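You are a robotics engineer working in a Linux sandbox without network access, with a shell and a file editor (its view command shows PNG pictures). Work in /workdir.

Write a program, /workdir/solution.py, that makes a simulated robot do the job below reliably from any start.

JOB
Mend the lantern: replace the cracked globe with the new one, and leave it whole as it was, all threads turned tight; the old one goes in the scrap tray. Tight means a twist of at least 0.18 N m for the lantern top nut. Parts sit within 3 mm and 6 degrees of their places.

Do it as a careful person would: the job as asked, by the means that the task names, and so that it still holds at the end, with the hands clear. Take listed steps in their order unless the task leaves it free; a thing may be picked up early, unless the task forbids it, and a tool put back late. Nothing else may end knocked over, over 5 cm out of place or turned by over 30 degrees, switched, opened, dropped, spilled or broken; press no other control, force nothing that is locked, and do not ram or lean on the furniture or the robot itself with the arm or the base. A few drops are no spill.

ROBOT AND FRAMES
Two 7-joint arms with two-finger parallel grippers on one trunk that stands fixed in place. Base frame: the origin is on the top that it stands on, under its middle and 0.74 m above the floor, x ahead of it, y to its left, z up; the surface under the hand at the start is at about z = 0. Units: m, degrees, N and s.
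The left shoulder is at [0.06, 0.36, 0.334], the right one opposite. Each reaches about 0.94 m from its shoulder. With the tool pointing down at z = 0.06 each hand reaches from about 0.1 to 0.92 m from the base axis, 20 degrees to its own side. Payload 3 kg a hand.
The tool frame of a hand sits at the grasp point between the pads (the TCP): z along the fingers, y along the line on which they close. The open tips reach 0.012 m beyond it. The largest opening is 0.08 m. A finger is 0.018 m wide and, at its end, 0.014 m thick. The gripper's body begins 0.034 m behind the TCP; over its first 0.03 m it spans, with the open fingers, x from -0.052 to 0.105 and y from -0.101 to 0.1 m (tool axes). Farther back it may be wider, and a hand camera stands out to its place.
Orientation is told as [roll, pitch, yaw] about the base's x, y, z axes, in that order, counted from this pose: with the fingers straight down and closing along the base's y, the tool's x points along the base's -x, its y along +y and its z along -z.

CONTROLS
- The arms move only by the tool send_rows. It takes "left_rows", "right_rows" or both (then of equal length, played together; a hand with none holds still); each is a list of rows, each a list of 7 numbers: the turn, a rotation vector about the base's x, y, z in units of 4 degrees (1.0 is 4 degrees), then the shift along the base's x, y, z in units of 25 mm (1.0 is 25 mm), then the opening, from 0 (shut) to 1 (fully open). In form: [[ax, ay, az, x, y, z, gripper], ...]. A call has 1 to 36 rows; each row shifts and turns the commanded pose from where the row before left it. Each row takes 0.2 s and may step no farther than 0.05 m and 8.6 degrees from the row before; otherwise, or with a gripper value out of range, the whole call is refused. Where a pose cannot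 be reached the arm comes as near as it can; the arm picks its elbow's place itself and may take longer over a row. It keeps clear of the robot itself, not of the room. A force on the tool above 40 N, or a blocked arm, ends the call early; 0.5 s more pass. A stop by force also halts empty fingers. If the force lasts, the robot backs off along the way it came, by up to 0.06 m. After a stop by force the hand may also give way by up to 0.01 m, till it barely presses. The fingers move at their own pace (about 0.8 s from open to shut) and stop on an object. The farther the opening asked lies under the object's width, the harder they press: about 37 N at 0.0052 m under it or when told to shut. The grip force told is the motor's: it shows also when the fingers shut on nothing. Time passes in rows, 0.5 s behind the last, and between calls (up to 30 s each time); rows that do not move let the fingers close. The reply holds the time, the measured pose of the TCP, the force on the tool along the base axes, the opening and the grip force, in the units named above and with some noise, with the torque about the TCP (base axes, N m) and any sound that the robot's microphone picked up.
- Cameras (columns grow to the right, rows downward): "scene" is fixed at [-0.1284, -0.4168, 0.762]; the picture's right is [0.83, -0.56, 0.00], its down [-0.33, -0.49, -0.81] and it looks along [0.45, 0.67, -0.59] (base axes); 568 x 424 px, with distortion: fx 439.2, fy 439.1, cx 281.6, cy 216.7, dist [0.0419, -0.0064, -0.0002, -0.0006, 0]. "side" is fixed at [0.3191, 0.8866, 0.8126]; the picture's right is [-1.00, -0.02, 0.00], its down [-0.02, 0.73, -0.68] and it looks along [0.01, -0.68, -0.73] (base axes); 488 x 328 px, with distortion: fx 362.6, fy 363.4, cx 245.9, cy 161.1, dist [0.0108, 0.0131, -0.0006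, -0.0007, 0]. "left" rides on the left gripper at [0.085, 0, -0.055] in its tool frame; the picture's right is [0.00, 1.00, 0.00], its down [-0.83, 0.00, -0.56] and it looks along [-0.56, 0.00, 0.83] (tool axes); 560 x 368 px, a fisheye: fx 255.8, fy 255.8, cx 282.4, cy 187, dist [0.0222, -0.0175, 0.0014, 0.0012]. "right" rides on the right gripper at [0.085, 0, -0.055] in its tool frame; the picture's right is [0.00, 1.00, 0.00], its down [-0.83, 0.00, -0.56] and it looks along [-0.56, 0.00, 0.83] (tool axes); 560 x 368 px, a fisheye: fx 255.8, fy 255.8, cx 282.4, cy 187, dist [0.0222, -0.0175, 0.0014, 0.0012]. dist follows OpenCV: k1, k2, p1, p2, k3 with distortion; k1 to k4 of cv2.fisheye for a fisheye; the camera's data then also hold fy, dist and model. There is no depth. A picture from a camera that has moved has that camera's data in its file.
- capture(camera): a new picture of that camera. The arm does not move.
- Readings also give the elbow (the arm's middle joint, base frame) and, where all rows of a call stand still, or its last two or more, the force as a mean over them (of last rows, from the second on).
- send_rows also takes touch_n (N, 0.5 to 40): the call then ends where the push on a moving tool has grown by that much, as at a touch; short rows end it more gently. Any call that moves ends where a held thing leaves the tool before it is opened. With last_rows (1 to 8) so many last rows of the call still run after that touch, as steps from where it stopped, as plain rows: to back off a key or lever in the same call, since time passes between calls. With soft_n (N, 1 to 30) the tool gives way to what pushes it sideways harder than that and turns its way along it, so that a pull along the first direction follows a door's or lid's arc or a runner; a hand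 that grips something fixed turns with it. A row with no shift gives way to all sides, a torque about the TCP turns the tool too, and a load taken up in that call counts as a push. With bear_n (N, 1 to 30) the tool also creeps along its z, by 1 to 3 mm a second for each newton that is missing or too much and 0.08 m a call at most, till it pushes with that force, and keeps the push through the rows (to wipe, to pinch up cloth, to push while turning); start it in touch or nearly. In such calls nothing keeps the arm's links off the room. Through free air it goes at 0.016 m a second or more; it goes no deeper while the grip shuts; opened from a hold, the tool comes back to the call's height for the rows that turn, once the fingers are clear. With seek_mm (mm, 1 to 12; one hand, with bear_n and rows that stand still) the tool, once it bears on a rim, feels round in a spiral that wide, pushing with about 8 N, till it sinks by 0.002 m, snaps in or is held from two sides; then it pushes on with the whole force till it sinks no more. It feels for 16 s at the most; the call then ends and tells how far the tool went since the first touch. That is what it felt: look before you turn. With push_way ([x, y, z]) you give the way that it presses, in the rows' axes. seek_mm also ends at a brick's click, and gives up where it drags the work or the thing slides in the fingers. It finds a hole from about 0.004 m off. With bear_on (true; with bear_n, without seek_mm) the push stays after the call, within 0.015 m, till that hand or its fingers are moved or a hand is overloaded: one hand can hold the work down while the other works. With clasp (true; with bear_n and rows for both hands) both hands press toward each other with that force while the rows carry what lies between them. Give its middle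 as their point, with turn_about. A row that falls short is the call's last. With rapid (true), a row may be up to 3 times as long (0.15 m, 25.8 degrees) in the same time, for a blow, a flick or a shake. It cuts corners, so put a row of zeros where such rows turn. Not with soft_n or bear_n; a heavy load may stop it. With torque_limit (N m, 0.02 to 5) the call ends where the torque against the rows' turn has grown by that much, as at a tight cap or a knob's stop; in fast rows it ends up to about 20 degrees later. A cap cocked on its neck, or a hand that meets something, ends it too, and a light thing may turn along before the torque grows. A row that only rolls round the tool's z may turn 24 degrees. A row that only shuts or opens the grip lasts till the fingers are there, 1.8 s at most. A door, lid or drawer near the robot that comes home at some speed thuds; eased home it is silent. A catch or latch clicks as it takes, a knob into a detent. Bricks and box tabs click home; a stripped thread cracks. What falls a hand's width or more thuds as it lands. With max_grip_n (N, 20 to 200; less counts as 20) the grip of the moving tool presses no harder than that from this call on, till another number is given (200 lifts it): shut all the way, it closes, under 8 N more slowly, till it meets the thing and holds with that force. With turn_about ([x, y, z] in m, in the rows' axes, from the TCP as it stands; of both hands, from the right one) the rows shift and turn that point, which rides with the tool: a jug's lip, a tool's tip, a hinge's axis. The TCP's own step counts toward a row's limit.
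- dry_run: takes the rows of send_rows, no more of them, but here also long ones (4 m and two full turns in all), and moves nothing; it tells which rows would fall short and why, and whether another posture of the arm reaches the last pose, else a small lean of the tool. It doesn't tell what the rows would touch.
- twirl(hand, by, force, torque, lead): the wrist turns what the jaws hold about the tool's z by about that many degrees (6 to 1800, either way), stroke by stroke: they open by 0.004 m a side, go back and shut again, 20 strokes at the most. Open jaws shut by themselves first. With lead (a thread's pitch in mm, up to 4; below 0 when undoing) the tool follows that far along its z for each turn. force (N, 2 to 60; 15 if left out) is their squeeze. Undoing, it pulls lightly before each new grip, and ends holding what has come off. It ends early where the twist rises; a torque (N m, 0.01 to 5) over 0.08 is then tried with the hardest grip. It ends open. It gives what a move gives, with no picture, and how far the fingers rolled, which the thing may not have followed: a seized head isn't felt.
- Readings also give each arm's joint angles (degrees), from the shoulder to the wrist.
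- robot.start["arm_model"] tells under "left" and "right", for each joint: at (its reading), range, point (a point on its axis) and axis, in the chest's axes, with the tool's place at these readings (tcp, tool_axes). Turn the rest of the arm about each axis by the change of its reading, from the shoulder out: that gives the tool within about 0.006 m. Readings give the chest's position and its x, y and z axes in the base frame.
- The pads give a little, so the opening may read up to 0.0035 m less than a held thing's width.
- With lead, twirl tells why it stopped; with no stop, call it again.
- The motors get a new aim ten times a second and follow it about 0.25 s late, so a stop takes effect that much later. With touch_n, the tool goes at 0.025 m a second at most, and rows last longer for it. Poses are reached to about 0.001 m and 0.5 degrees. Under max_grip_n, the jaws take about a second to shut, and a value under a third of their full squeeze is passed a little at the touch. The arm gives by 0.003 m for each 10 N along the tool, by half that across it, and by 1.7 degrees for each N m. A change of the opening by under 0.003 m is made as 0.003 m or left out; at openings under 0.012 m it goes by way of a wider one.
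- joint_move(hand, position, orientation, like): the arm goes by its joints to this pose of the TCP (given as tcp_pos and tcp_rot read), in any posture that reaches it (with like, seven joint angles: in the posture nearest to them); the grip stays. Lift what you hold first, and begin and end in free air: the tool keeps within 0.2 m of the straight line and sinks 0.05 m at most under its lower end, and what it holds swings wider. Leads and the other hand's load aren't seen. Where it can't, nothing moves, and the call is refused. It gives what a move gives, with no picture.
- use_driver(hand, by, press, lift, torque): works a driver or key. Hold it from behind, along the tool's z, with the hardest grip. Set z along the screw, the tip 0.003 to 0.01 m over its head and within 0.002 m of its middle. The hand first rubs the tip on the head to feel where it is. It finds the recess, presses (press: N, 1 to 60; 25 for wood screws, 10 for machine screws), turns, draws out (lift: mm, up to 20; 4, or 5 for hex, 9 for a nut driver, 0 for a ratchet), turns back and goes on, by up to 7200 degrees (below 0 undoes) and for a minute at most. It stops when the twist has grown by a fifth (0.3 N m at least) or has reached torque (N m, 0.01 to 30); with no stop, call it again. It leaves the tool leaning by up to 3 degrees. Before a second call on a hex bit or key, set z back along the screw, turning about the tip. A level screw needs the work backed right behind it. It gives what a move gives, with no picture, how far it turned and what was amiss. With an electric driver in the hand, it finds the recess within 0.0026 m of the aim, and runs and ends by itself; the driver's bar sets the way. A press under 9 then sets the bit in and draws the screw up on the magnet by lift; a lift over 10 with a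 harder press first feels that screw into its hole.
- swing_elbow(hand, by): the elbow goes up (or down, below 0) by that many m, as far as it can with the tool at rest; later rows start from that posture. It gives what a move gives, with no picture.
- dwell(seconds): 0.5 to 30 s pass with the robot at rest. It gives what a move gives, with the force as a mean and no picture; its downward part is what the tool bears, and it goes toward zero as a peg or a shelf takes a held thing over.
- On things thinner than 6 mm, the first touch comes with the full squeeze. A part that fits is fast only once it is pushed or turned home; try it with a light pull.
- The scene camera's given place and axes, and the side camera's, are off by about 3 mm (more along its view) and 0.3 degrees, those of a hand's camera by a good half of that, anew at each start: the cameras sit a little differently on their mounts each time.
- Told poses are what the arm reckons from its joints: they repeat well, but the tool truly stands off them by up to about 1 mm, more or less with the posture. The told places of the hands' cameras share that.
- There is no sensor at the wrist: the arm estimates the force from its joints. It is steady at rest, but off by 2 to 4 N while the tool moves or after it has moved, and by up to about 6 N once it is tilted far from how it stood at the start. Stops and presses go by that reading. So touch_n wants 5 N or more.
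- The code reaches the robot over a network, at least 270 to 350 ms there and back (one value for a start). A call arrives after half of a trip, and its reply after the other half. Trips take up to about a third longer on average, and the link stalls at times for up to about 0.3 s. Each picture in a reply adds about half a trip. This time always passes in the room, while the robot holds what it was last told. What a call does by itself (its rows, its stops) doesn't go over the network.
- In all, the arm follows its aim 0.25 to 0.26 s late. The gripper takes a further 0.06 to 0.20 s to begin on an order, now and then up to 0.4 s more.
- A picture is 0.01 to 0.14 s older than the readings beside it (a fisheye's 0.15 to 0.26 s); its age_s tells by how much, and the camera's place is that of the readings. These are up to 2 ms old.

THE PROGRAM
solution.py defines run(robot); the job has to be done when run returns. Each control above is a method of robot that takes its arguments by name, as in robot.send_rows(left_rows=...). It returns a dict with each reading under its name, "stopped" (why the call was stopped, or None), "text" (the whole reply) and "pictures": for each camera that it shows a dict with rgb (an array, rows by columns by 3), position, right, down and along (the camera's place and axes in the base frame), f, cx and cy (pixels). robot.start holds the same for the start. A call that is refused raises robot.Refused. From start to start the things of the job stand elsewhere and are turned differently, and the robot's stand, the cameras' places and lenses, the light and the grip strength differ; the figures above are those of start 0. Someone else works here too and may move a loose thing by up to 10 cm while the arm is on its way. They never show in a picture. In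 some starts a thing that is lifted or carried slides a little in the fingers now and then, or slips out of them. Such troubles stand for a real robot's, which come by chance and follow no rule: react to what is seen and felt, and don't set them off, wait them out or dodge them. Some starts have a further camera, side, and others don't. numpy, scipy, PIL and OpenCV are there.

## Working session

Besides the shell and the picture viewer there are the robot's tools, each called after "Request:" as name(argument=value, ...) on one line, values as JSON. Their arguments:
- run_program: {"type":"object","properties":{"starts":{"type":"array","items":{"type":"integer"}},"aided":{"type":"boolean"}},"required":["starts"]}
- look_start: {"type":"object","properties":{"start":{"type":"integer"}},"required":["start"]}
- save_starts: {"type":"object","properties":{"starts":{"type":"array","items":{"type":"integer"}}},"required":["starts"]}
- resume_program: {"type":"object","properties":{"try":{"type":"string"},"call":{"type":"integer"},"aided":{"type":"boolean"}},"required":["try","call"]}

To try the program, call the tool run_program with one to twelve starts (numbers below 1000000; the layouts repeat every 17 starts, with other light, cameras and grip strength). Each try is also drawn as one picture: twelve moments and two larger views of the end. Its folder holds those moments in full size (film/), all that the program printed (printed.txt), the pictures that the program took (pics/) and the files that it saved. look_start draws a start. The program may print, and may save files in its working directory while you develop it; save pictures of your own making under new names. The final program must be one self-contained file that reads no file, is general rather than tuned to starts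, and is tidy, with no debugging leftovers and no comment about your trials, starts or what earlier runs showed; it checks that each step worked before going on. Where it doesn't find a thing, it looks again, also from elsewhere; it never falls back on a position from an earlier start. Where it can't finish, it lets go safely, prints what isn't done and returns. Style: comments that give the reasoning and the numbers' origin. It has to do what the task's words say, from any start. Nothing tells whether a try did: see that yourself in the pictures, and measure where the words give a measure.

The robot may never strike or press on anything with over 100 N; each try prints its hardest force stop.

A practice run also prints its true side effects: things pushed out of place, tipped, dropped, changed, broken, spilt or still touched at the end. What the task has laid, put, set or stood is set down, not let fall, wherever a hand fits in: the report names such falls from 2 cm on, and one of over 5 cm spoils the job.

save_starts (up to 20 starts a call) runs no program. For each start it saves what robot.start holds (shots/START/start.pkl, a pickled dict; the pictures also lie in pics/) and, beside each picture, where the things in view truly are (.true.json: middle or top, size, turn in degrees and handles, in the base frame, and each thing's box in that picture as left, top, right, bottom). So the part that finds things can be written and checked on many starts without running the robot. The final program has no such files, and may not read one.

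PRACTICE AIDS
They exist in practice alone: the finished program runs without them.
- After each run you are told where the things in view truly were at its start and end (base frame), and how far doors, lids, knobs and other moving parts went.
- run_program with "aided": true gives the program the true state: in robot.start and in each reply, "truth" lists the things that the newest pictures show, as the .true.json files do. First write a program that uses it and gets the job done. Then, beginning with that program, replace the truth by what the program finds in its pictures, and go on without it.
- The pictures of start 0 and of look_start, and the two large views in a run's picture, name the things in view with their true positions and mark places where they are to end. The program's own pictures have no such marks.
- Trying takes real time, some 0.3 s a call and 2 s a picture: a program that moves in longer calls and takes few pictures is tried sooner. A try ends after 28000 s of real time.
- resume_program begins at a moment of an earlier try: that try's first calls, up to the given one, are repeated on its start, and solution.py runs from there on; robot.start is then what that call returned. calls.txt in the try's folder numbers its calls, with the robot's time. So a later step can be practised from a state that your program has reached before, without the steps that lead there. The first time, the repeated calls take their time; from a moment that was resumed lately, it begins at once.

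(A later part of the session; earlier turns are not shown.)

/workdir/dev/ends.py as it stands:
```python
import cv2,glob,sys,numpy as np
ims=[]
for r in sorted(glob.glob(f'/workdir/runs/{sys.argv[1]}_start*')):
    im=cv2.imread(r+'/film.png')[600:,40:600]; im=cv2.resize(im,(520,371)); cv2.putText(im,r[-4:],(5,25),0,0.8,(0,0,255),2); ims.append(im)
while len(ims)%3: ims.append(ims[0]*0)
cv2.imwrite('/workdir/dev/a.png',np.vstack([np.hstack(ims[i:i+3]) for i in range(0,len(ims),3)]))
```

Request:
run_program(starts=[1097,1101,1102,1103,1104,1105,1106,1107,1108,1109,1110,1117])

```text
start 1097: the program ran to its end; ended at 1372 s after 918 calls; force stops 0; side effects: none; picture: runs/055_start1097/film.png
truly, at the start (base frame, m): gas lantern base middle [0.273, 0.08, 0.099], turned -138.0 degrees; new globe middle [0.383, 0.065, 0.035], turned -108.0 degrees; lantern hood middle [0.273, 0.08, 0.174], turned -138.0 degrees; lantern top nut middle [0.273, 0.08, 0.193], turned -138.0 degrees; cracked globe middle [0.273, 0.08, 0.112], turned -138.0 degrees; scrap tray top [0.255, -0.147, 0.004], turned 62.0 degrees; leaflet middle [0.62, 0.203, 0.133], turned -104.0 degrees
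truly, at the end (base frame, m): gas lantern base middle [0.271, 0.083, 0.099], turned -138.0 degrees; new globe middle [0.271, 0.084, 0.112], turned 114.0 degrees; lantern hood middle [0.271, 0.083, 0.174], turned -143.0 degrees; lantern top nut middle [0.271, 0.083, 0.193], turned 177.0 degrees; cracked globe middle [0.253, -0.151, 0.039], turned -151.0 degrees; scrap tray top [0.255, -0.147, 0.004], turned 62.0 degrees; scrap tray middle [0.255, -0.147, 0.015], turned 62.0 degrees; leaflet middle [0.62, 0.203, 0.133], turned -104.0 degrees
Trying again: the ring slipped out of the fingers.
Trying again: the hood is not where it was.
The nut is tight: it stood a twist of 0.24 and then of 0.41 N m.
Done: the lantern is whole with the new globe, and the old globe is in the tray.

start 1101: the program ran to its end; ended at 1224 s after 841 calls; force stops 0; side effects: none; picture: runs/055_start1101/film.png
truly, at the start (base frame, m): gas lantern base middle [0.202, 0.092, 0.099], turned -93.0 degrees; new globe middle [0.295, 0.15, 0.035], turned -65.0 degrees; lantern hood middle [0.202, 0.092, 0.174], turned -93.0 degrees; lantern top nut middle [0.202, 0.092, 0.193], turned -93.0 degrees; cracked globe middle [0.202, 0.092, 0.112], turned -93.0 degrees; scrap tray top [0.352, -0.135, 0.004], turned 110.0 degrees; leaflet middle [0.561, 0.239, 0.133], turned -70.0 degrees
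truly, at the end (base frame, m): gas lantern base middle [0.204, 0.091, 0.099], turned -94.0 degrees; new globe middle [0.203, 0.091, 0.112], turned -67.0 degrees; lantern hood middle [0.204, 0.091, 0.174], turned -41.0 degrees; lantern top nut middle [0.204, 0.091, 0.193], turned -132.0 degrees; cracked globe middle [0.353, -0.137, 0.039], turned -127.0 degrees; scrap tray top [0.352, -0.135, 0.004], turned 110.0 degrees; scrap tray middle [0.352, -0.135, 0.015], turned 110.0 degrees; leaflet middle [0.561, 0.239, 0.133], turned -70.0 degrees
Trying again: the new globe is not where it was.
Trying again: the hood slipped out of the fingers.
The nut is tight: it stood a twist of 0.30 and then of 0.24 N m.
Done: the lantern is whole with the new globe, and the old globe is in the tray.

start 1102: the program ran to its end; ended at 1273 s after 803 calls; force stops 1, the hardest at 40 N; side effects: none; picture: runs/055_start1102/film.png
truly, at the start (base frame, m): gas lantern base middle [0.236, 0.13, 0.099], turned -114.0 degrees; new globe middle [0.267, 0.216, 0.035], turned -122.0 degrees; lantern hood middle [0.236, 0.13, 0.174], turned -114.0 degrees; lantern top nut middle [0.236, 0.13, 0.193], turned -114.0 degrees; cracked globe middle [0.236, 0.13, 0.112], turned -114.0 degrees; scrap tray top [0.22, -0.21, 0.004], turned -90.0 degrees; leaflet middle [0.516, 0.277, 0.133], turned -98.0 degrees
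truly, at the end (base frame, m): gas lantern base middle [0.238, 0.138, 0.099], turned -108.0 degrees; new globe middle [0.239, 0.138, 0.112], turned -127.0 degrees; lantern hood middle [0.239, 0.138, 0.174], turned -64.0 degrees; lantern top nut middle [0.238, 0.138, 0.193], turned -127.0 degrees; cracked globe middle [0.221, -0.212, 0.039], turned -86.0 degrees; scrap tray top [0.22, -0.21, 0.004], turned -90.0 degrees; leaflet middle [0.516, 0.277, 0.133], turned -98.0 degrees
Trying again: the hand was stopped: the force on the tool passed its limit at 40 N (the readings are from after the stop).
The nut is tight: it stood a twist of 0.30 and then of 0.27 N m.
Done: the lantern is whole with the new globe, and the old globe is in the tray.

start 1103: the program ran to its end; ended at 1289 s after 872 calls; force stops 0; side effects: none; picture: runs/055_start1103/film.png
truly, at the start (base frame, m): gas lantern base middle [0.268, 0.079, 0.099], turned -134.0 degrees; new globe middle [0.382, 0.15, 0.035], turned -93.0 degrees; lantern hood middle [0.268, 0.079, 0.174], turned -134.0 degrees; lantern top nut middle [0.268, 0.079, 0.193], turned -134.0 degrees; cracked globe middle [0.268, 0.079, 0.112], turned -134.0 degrees; scrap tray top [0.316, -0.192, 0.004], turned -92.0 degrees; leaflet middle [0.651, 0.211, 0.133], turned -98.0 degrees
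truly, at the end (base frame, m): gas lantern base middle [0.276, 0.079, 0.099], turned -137.0 degrees; new globe middle [0.277, 0.079, 0.112], turned -100.0 degrees; lantern hood middle [0.276, 0.08, 0.174], turned -85.0 degrees; lantern top nut middle [0.276, 0.079, 0.193], turned -121.0 degrees; cracked globe middle [0.316, -0.19, 0.039], turned -165.0 degrees; scrap tray top [0.316, -0.192, 0.004], turned -92.0 degrees; scrap tray middle [0.316, -0.192, 0.015], turned -92.0 degrees; leaflet middle [0.651, 0.211, 0.133], turned -98.0 degrees
Trying again: the new globe is not where it was.
Trying again: the hood slipped out of the fingers.
The nut is tight: it stood a twist of 0.30 and then of 0.45 N m.
Done: the lantern is whole with the new globe, and the old globe is in the tray.

start 1104: the program ran to its end; ended at 1351 s after 933 calls; force stops 0; side effects: none; picture: runs/055_start1104/film.png
truly, at the start (base frame, m): gas lantern base middle [0.319, 0.116, 0.099], turned -140.0 degrees; new globe middle [0.41, 0.209, 0.035], turned -98.0 degrees; vent ring middle [0.319, 0.116, 0.152], turned -140.0 degrees; lantern hood middle [0.319, 0.116, 0.174], turned -140.0 degrees; lantern top nut middle [0.319, 0.116, 0.193], turned -140.0 degrees; cracked globe middle [0.319, 0.116, 0.112], turned -140.0 degrees; scrap tray top [0.32, -0.21, 0.004], turned -90.0 degrees; leaflet middle [0.666, 0.193, 0.133], turned -92.0 degrees
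truly, at the end (base frame, m): gas lantern base middle [0.322, 0.133, 0.099], turned -132.0 degrees; new globe middle [0.322, 0.133, 0.112], turned -119.0 degrees; lantern hood middle [0.322, 0.133, 0.174], turned -68.0 degrees; lantern top nut middle [0.322, 0.133, 0.193], turned -101.0 degrees; cracked globe middle [0.318, -0.211, 0.039], turned -158.0 degrees; scrap tray top [0.32, -0.21, 0.004], turned -90.0 degrees; leaflet middle [0.666, 0.193, 0.133], turned -92.0 degrees; scrap tray middle [0.32, -0.21, 0.015], turned -90.0 degrees
Trying again: the hood slipped out of the fingers.
Trying again: the nut slipped out of the fingers.
The nut is tight: it stood a twist of 0.42 and then of 0.51 N m.
Done: the lantern is whole with the new globe, and the old globe is in the tray.

start 1105: the program ran to its end; ended at 1159 s after 738 calls; force stops 0; side effects: none; picture: runs/055_start1105/film.png
truly, at the start (base frame, m): gas lantern base middle [0.329, 0.187, 0.099], turned -11.0 degrees; new globe middle [0.209, 0.178, 0.035], turned -62.0 degrees; vent ring middle [0.329, 0.187, 0.152], turned -11.0 degrees; lantern hood middle [0.329, 0.187, 0.174], turned -11.0 degrees; lantern top nut middle [0.329, 0.187, 0.193], turned -11.0 degrees; cracked globe middle [0.329, 0.187, 0.112], turned -11.0 degrees; scrap tray top [0.27, -0.06, 0.004], turned -90.0 degrees; leaflet middle [0.567, 0.426, 0.133], turned -78.0 degrees; potted parsley middle [0.629, -0.378, 0.121], turned -69.0 degrees; scrap tray middle [0.27, -0.06, 0.015], turned -90.0 degrees
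truly, at the end (base frame, m): gas lantern base middle [0.339, 0.192, 0.099], turned -14.0 degrees; new globe middle [0.339, 0.191, 0.112], turned -81.0 degrees; lantern hood middle [0.339, 0.192, 0.174], turned -13.0 degrees; lantern top nut middle [0.339, 0.192, 0.193], turned -106.0 degrees; cracked globe middle [0.271, -0.061, 0.039], turned -15.0 degrees; scrap tray top [0.27, -0.06, 0.004], turned -90.0 degrees; leaflet middle [0.567, 0.426, 0.133], turned -78.0 degrees; scrap tray middle [0.27, -0.06, 0.015], turned -90.0 degrees
The nut is tight: it stood a twist of 0.27 and then of 0.36 N m.
Done: the lantern is whole with the new globe, and the old globe is in the tray.

start 1106: the program ran to its end; ended at 1182 s after 793 calls; force stops 0; side effects: none; picture: runs/055_start1106/film.png
truly, at the start (base frame, m): gas lantern base middle [0.278, 0.079, 0.099], turned -42.0 degrees; new globe middle [0.123, 0.197, 0.035], turned -84.0 degrees; vent ring middle [0.278, 0.079, 0.152], turned -42.0 degrees; lantern hood middle [0.278, 0.079, 0.174], turned -42.0 degrees; lantern top nut middle [0.278, 0.079, 0.193], turned -42.0 degrees; cracked globe middle [0.278, 0.079, 0.112], turned -42.0 degrees; scrap tray top [0.27, -0.16, 0.004], turned -90.0 degrees; leaflet middle [0.607, 0.33, 0.133], turned -87.0 degrees; potted parsley middle [0.63, -0.477, 0.121], turned -69.0 degrees
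truly, at the end (base frame, m): gas lantern base middle [0.278, 0.083, 0.099], turned -41.0 degrees; new globe middle [0.278, 0.084, 0.112], turned -105.0 degrees; vent ring middle [0.278, 0.083, 0.151], turned 7.0 degrees; lantern hood middle [0.278, 0.083, 0.174], turned -72.0 degrees; lantern top nut middle [0.278, 0.083, 0.193], turned -136.0 degrees; cracked globe middle [0.283, -0.133, 0.039], turned -43.0 degrees; scrap tray top [0.27, -0.16, 0.004], turned -90.0 degrees; scrap tray middle [0.27, -0.16, 0.015], turned -90.0 degrees
The nut is tight: it stood a twist of 0.36 and then of 0.32 N m.
Trying again: the old globe is not where it was.
Done: the lantern is whole with the new globe, and the old globe is in the tray.

start 1107: the program ran to its end; ended at 1331 s after 814 calls; force stops 1, the hardest at 40 N; side effects: none; picture: runs/055_start1107/film.png
truly, at the start (base frame, m): gas lantern base middle [0.207, 0.118, 0.099], turned -153.0 degrees; new globe middle [0.336, 0.104, 0.035], turned -125.0 degrees; vent ring middle [0.207, 0.118, 0.152], turned -153.0 degrees; lantern hood middle [0.207, 0.118, 0.174], turned -153.0 degrees; lantern top nut middle [0.207, 0.118, 0.193], turned -153.0 degrees; cracked globe middle [0.207, 0.118, 0.112], turned -153.0 degrees; scrap tray top [0.336, -0.091, 0.004], turned -63.0 degrees; scrap tray middle [0.336, -0.091, 0.015], turned -63.0 degrees; leaflet middle [0.596, 0.244, 0.133], turned -94.0 degrees
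truly, at the end (base frame, m): gas lantern base middle [0.212, 0.137, 0.099], turned -153.0 degrees; new globe middle [0.212, 0.137, 0.112], turned -164.0 degrees; lantern hood middle [0.212, 0.137, 0.174], turned -154.0 degrees; lantern top nut middle [0.212, 0.137, 0.193], turned -126.0 degrees; cracked globe middle [0.335, -0.091, 0.039], turned -169.0 degrees; scrap tray top [0.336, -0.091, 0.004], turned -63.0 degrees; scrap tray middle [0.336, -0.091, 0.015], turned -63.0 degrees; leaflet middle [0.596, 0.244, 0.133], turned -94.0 degrees
The nut is tight: it stood a twist of 0.23 and then of 0.32 N m.
Done: the lantern is whole with the new globe, and the old globe is in the tray.

start 1108: the program ran to its end; ended at 1084 s after 730 calls; force stops 0; side effects: none; picture: runs/055_start1108/film.png
truly, at the start (base frame, m): gas lantern base middle [0.378, 0.156, 0.099], turned -60.0 degrees; new globe middle [0.214, 0.275, 0.035], turned -71.0 degrees; lantern hood middle [0.378, 0.156, 0.174], turned -60.0 degrees; lantern top nut middle [0.378, 0.156, 0.193], turned -60.0 degrees; cracked globe middle [0.378, 0.156, 0.112], turned -60.0 degrees; scrap tray top [0.27, -0.06, 0.004], turned -90.0 degrees; leaflet middle [0.595, 0.45, 0.133], turned -95.0 degrees
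truly, at the end (base frame, m): gas lantern base middle [0.387, 0.174, 0.099], turned -59.0 degrees; new globe middle [0.386, 0.175, 0.112], turned 46.0 degrees; vent ring middle [0.386, 0.174, 0.151], turned -75.0 degrees; lantern hood middle [0.386, 0.175, 0.174], turned 14.0 degrees; lantern top nut middle [0.387, 0.174, 0.193], turned -134.0 degrees; cracked globe middle [0.273, -0.06, 0.039], turned -63.0 degrees; scrap tray top [0.27, -0.06, 0.004], turned -90.0 degrees; scrap tray middle [0.27, -0.06, 0.015], turned -90.0 degrees; leaflet middle [0.595, 0.45, 0.133], turned -95.0 degrees
The nut is tight: it stood a twist of 0.29 and then of 0.41 N m.
Done: the lantern is whole with the new globe, and the old globe is in the tray.

start 1109: the program ran to its end; ended at 1394 s after 883 calls; force stops 0; side effects: none; picture: runs/055_start1109/film.png
truly, at the start (base frame, m): gas lantern base middle [0.275, 0.11, 0.099], turned -62.0 degrees; new globe middle [0.218, 0.18, 0.035], turned -88.0 degrees; vent ring middle [0.275, 0.11, 0.152], turned -62.0 degrees; lantern hood middle [0.275, 0.11, 0.174], turned -62.0 degrees; lantern top nut middle [0.275, 0.11, 0.193], turned -62.0 degrees; cracked globe middle [0.275, 0.11, 0.112], turned -62.0 degrees; scrap tray top [0.27, -0.16, 0.004], turned -90.0 degrees; leaflet middle [0.562, 0.245, 0.133], turned -77.0 degrees
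truly, at the end (base frame, m): gas lantern base middle [0.281, 0.125, 0.099], turned -67.0 degrees; new globe middle [0.281, 0.125, 0.112], turned -125.0 degrees; lantern hood middle [0.28, 0.126, 0.174], turned -27.0 degrees; lantern top nut middle [0.281, 0.125, 0.193], turned -121.0 degrees; cracked globe middle [0.272, -0.163, 0.039], turned -77.0 degrees; scrap tray top [0.27, -0.16, 0.004], turned -90.0 degrees; leaflet middle [0.562, 0.245, 0.133], turned -77.0 degrees; scrap tray middle [0.27, -0.16, 0.015], turned -90.0 degrees
Trying again: the ring slipped out of the fingers.
Trying again: the ring slipped out of the fingers.
The nut is tight: it stood a twist of 0.47 and then of 0.31 N m.
Done: the lantern is whole with the new globe, and the old globe is in the tray.

start 1110: the program ran to its end; ended at 1366 s after 948 calls; force stops 0; side effects: none; picture: runs/055_start1110/film.png
truly, at the start (base frame, m): gas lantern base middle [0.548, 0.17, 0.099], turned 25.0 degrees; new globe middle [0.406, 0.009, 0.035], turned 64.0 degrees; lantern hood middle [0.548, 0.17, 0.174], turned 25.0 degrees; lantern top nut middle [0.548, 0.17, 0.193], turned 25.0 degrees; cracked globe middle [0.548, 0.17, 0.112], turned 25.0 degrees; scrap tray top [0.38, 0.31, 0.004], turned 90.0 degrees; leaflet middle [0.179, -0.02, 0.133], turned 87.0 degrees; scrap tray middle [0.38, 0.31, 0.015], turned 90.0 degrees
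truly, at the end (base frame, m): gas lantern base middle [0.563, 0.168, 0.099], turned 26.0 degrees; new globe middle [0.563, 0.167, 0.112], turned 93.0 degrees; lantern hood middle [0.564, 0.168, 0.174], turned -2.0 degrees; lantern top nut middle [0.563, 0.168, 0.193], turned 14.0 degrees; cracked globe middle [0.378, 0.3, 0.039], turned 88.0 degrees; scrap tray top [0.38, 0.31, 0.004], turned 90.0 degrees; scrap tray middle [0.38, 0.31, 0.015], turned 90.0 degrees
Trying again: the right hand finds no clear way to [0.38 0.3  0.06].
Trying again: the hood slipped out of the fingers.
The nut is tight: it stood a twist of 0.34 and then of 0.39 N m.
Done: the lantern is whole with the new globe, and the old globe is in the tray.

start 1117: the program ran to its end; ended at 1379 s after 939 calls; force stops 0; side effects: none; picture: runs/055_start1117/film.png
truly, at the start (base frame, m): gas lantern base middle [0.194, 0.135, 0.099], turned -149.0 degrees; new globe middle [0.486, 0.175, 0.028], turned -11.0 degrees; vent ring middle [0.194, 0.135, 0.152], turned -150.0 degrees; lantern hood middle [0.194, 0.135, 0.175], turned -149.0 degrees; lantern top nut middle [0.194, 0.135, 0.193], turned -149.0 degrees; cracked globe middle [0.194, 0.135, 0.112], turned -150.0 degrees; scrap tray top [0.27, -0.16, 0.004], turned -90.0 degrees; leaflet middle [0.605, 0.242, 0.133], turned -81.0 degrees
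truly, at the end (base frame, m): gas lantern base middle [0.201, 0.146, 0.099], turned -148.0 degrees; new globe middle [0.2, 0.145, 0.112], turned 4.0 degrees; vent ring middle [0.2, 0.146, 0.151], turned -157.0 degrees; lantern hood middle [0.2, 0.145, 0.174], turned 152.0 degrees; lantern top nut middle [0.201, 0.146, 0.193], turned 138.0 degrees; cracked globe middle [0.268, -0.16, 0.039], turned -157.0 degrees; scrap tray top [0.27, -0.16, 0.004], turned -90.0 degrees; scrap tray middle [0.27, -0.16, 0.015], turned -90.0 degrees
Trying again: the nut slipped out of the fingers.
The nut is tight: it stood a twist of 0.27 and then of 0.40 N m.
Done: the lantern is whole with the new globe, and the old globe is in the tray.
```

```bash
cd /workdir; ls runs | tail -2; python3 dev/ends.py 055
```

```text
055_start1110
055_start1117
```

```bash
cd /workdir; cmp solution.py dev/final_055.py && cmp solution.py runs/055_start1117/solution.py && echo "solution.py is the build that ran"; python3 dev/lint.py; grep -nE "open\(|pickle|truth|\.load\(|import " solution.py; python3 dev/ends.py 055
python3 - <<'EOF'
import cv2,glob,numpy as np
ims=[]
for r in sorted(glob.glob('runs/055_start*')):
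    fs=sorted(f for f in glob.glob(r+'/pics/*.png') if 'left' in f.split('/')[-1] or 'right' in f.split('/')[-1])
    fs.sort(key=lambda f:int(f.split('/')[-1].split('_')[0]))
    pair=[cv2.resize(cv2.imread(f),(400,263)) for f in (fs[-3],fs[-1])]
    cv2.putText(pair[0],r[-4:],(5,25),0,0.8,(0,0,255),2); ims.append(np.hstack(pair))
cv2.imwrite('dev/b.png',np.vstack([np.hstack(ims[i:i+2]) for i in range(0,len(ims),2)]))
EOF
```

```text
solution.py is the build that ran
8:import copy
10:import cv2
11:import numpy as np
12:from scipy import ndimage
13:from scipy.spatial.transform import Rotation
```

View /workdir/dev/a.png

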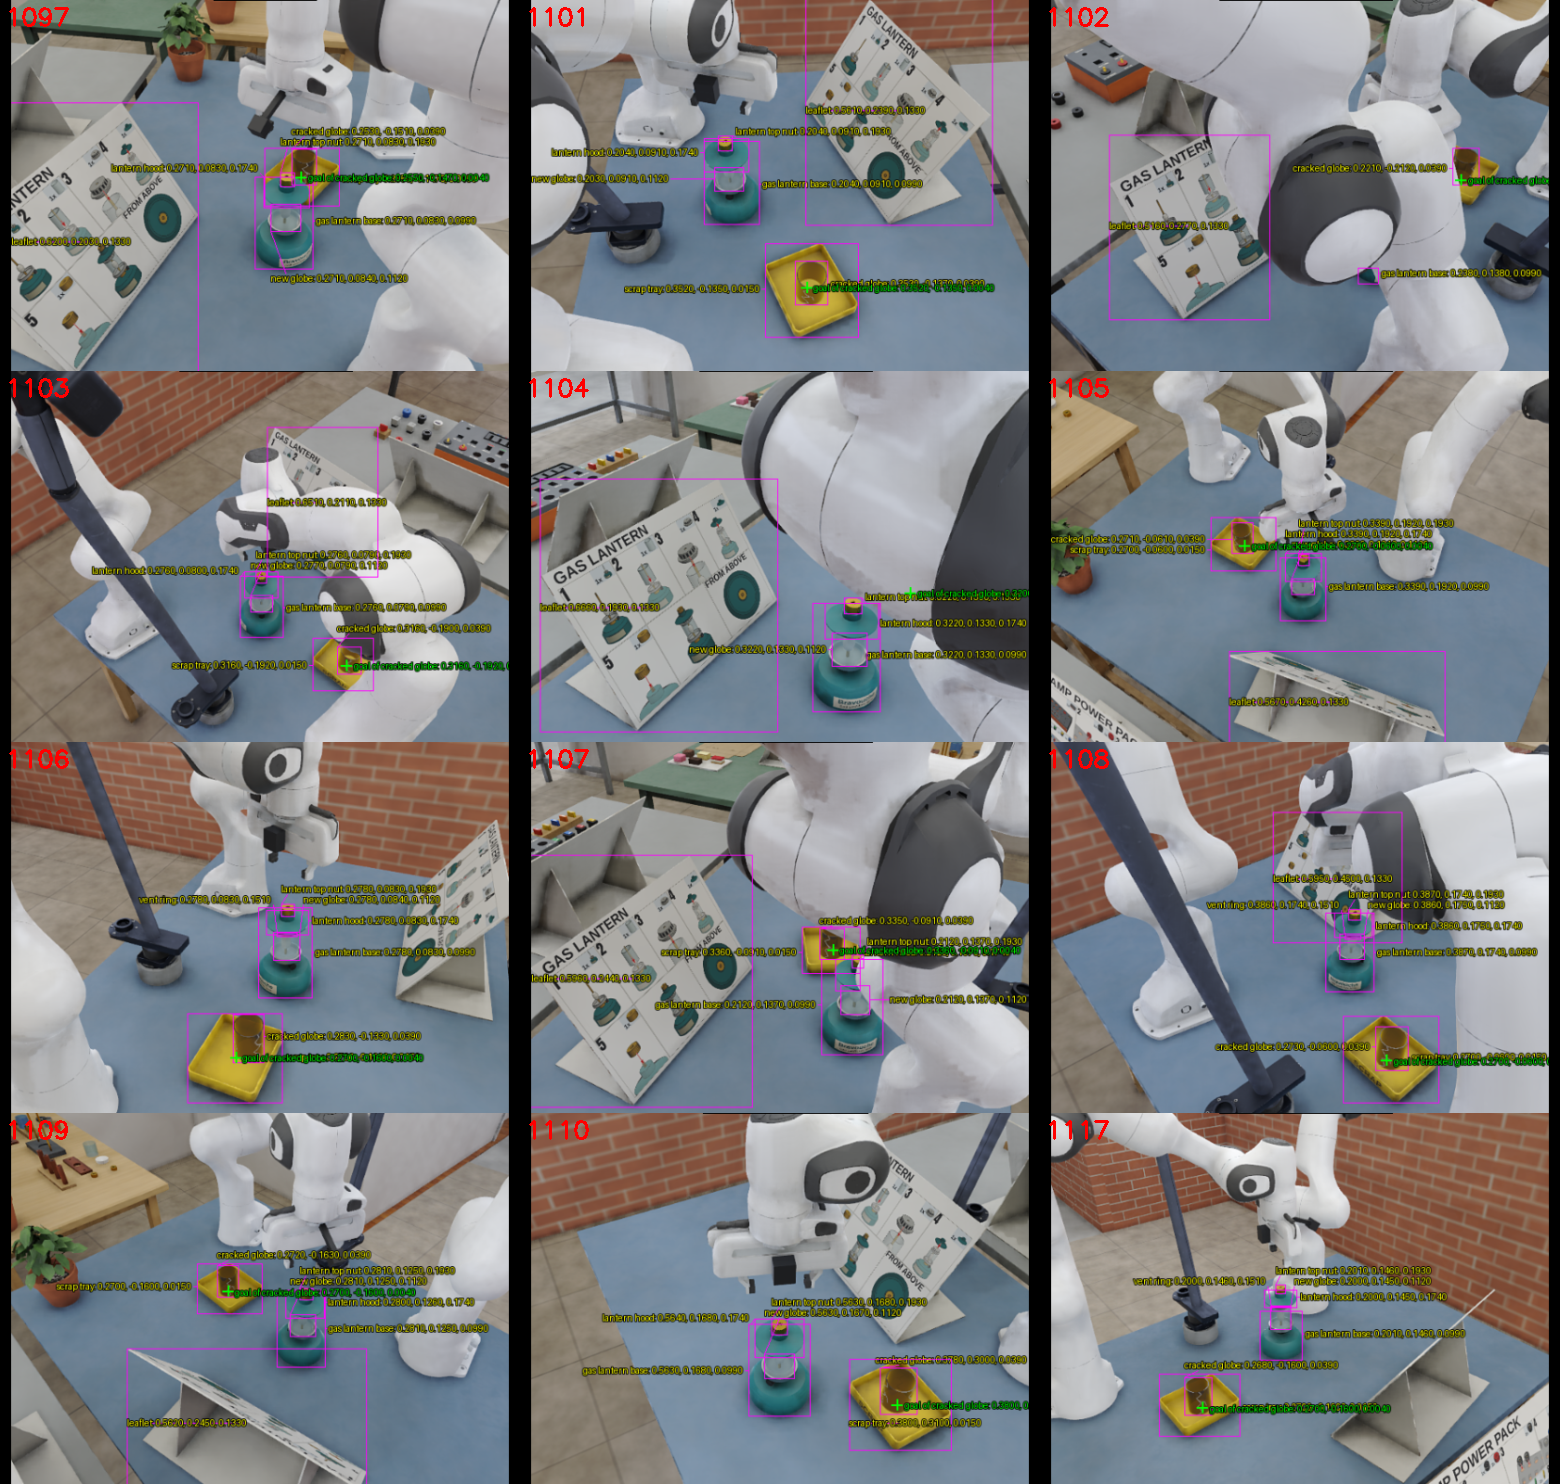

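View /workdir/dev/b.png

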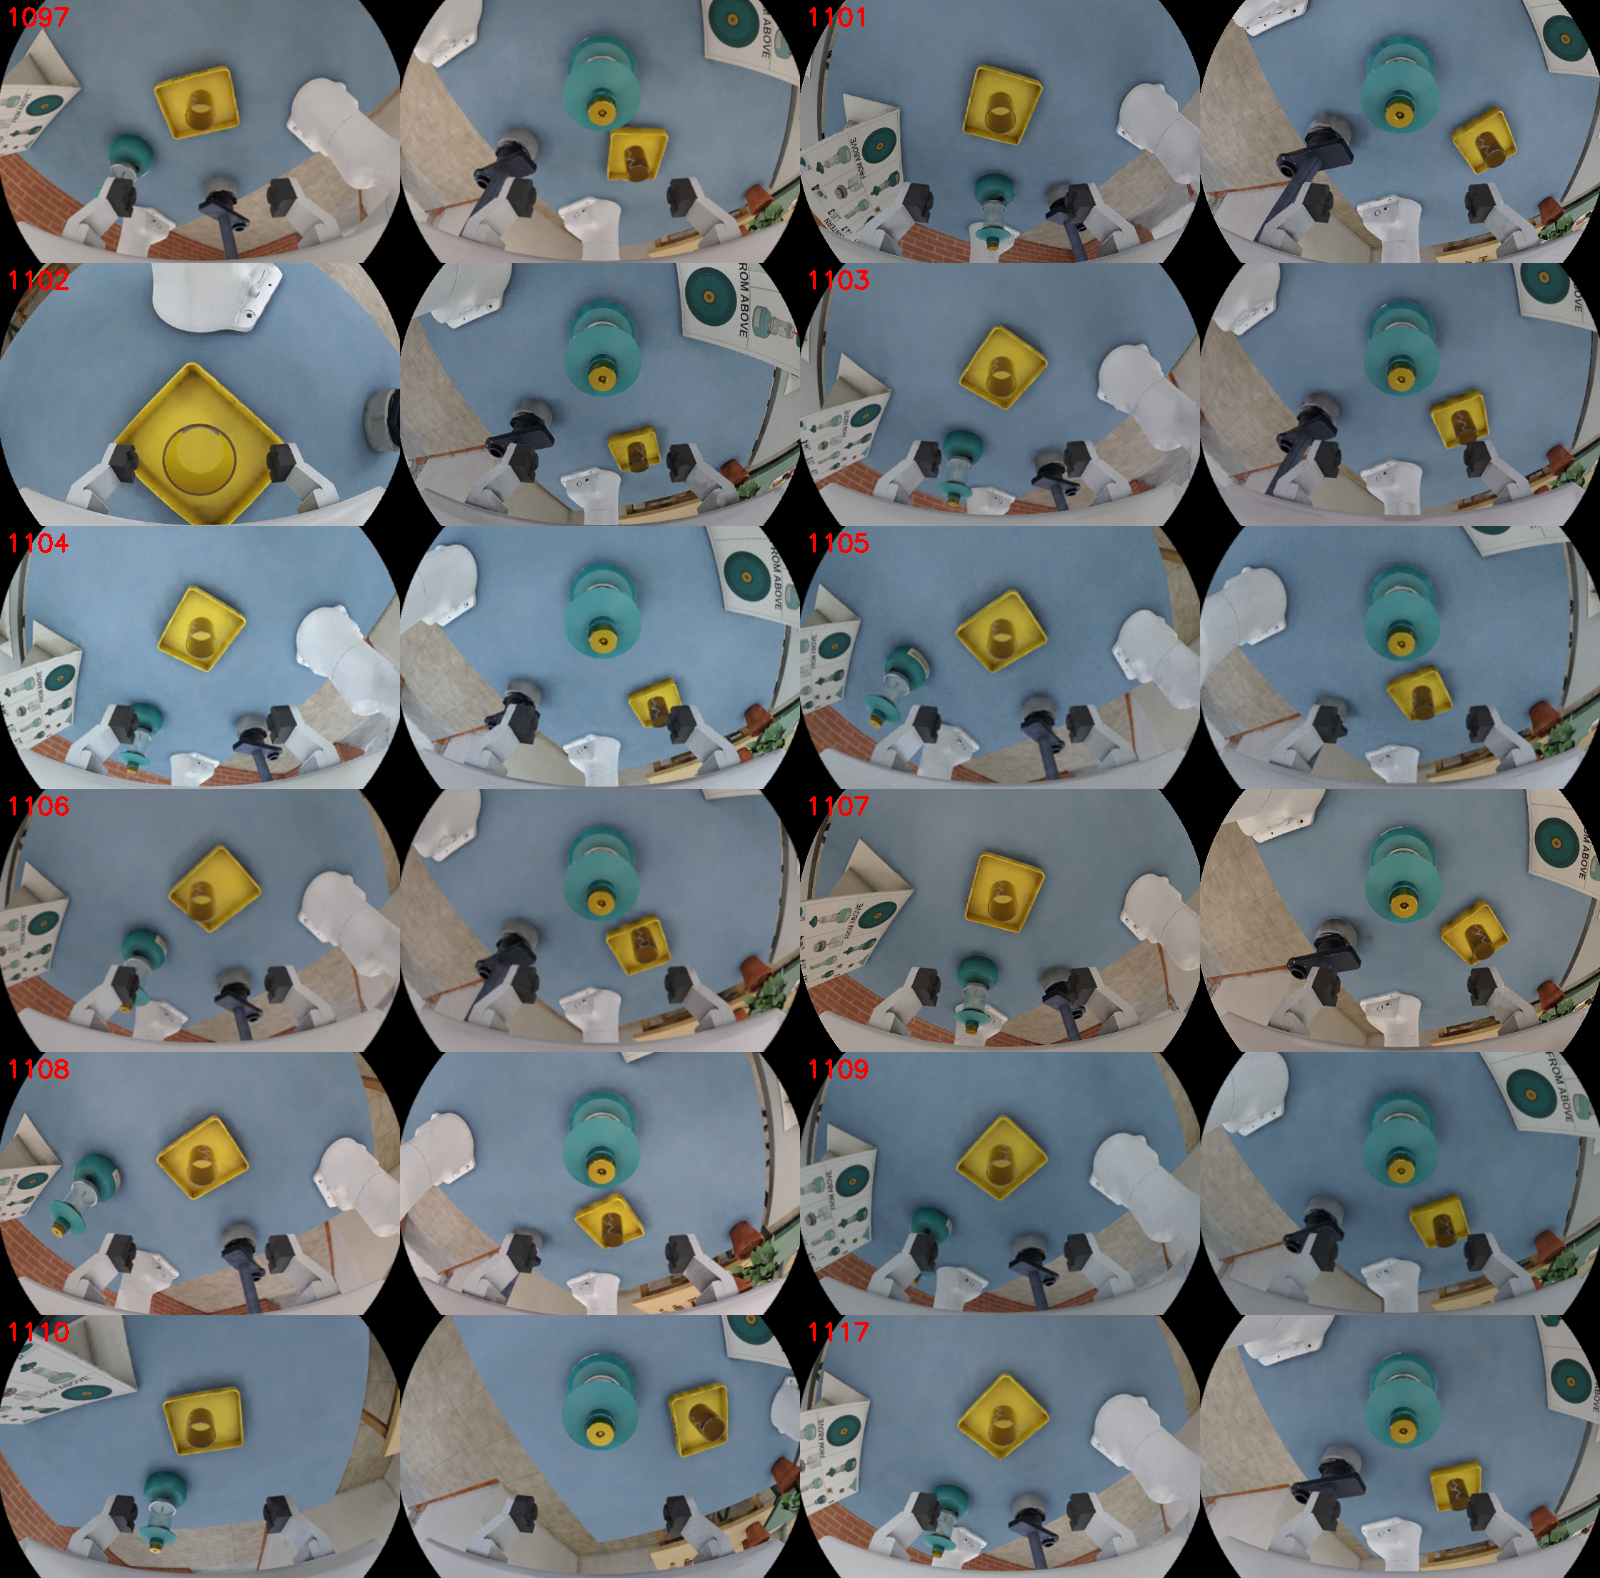

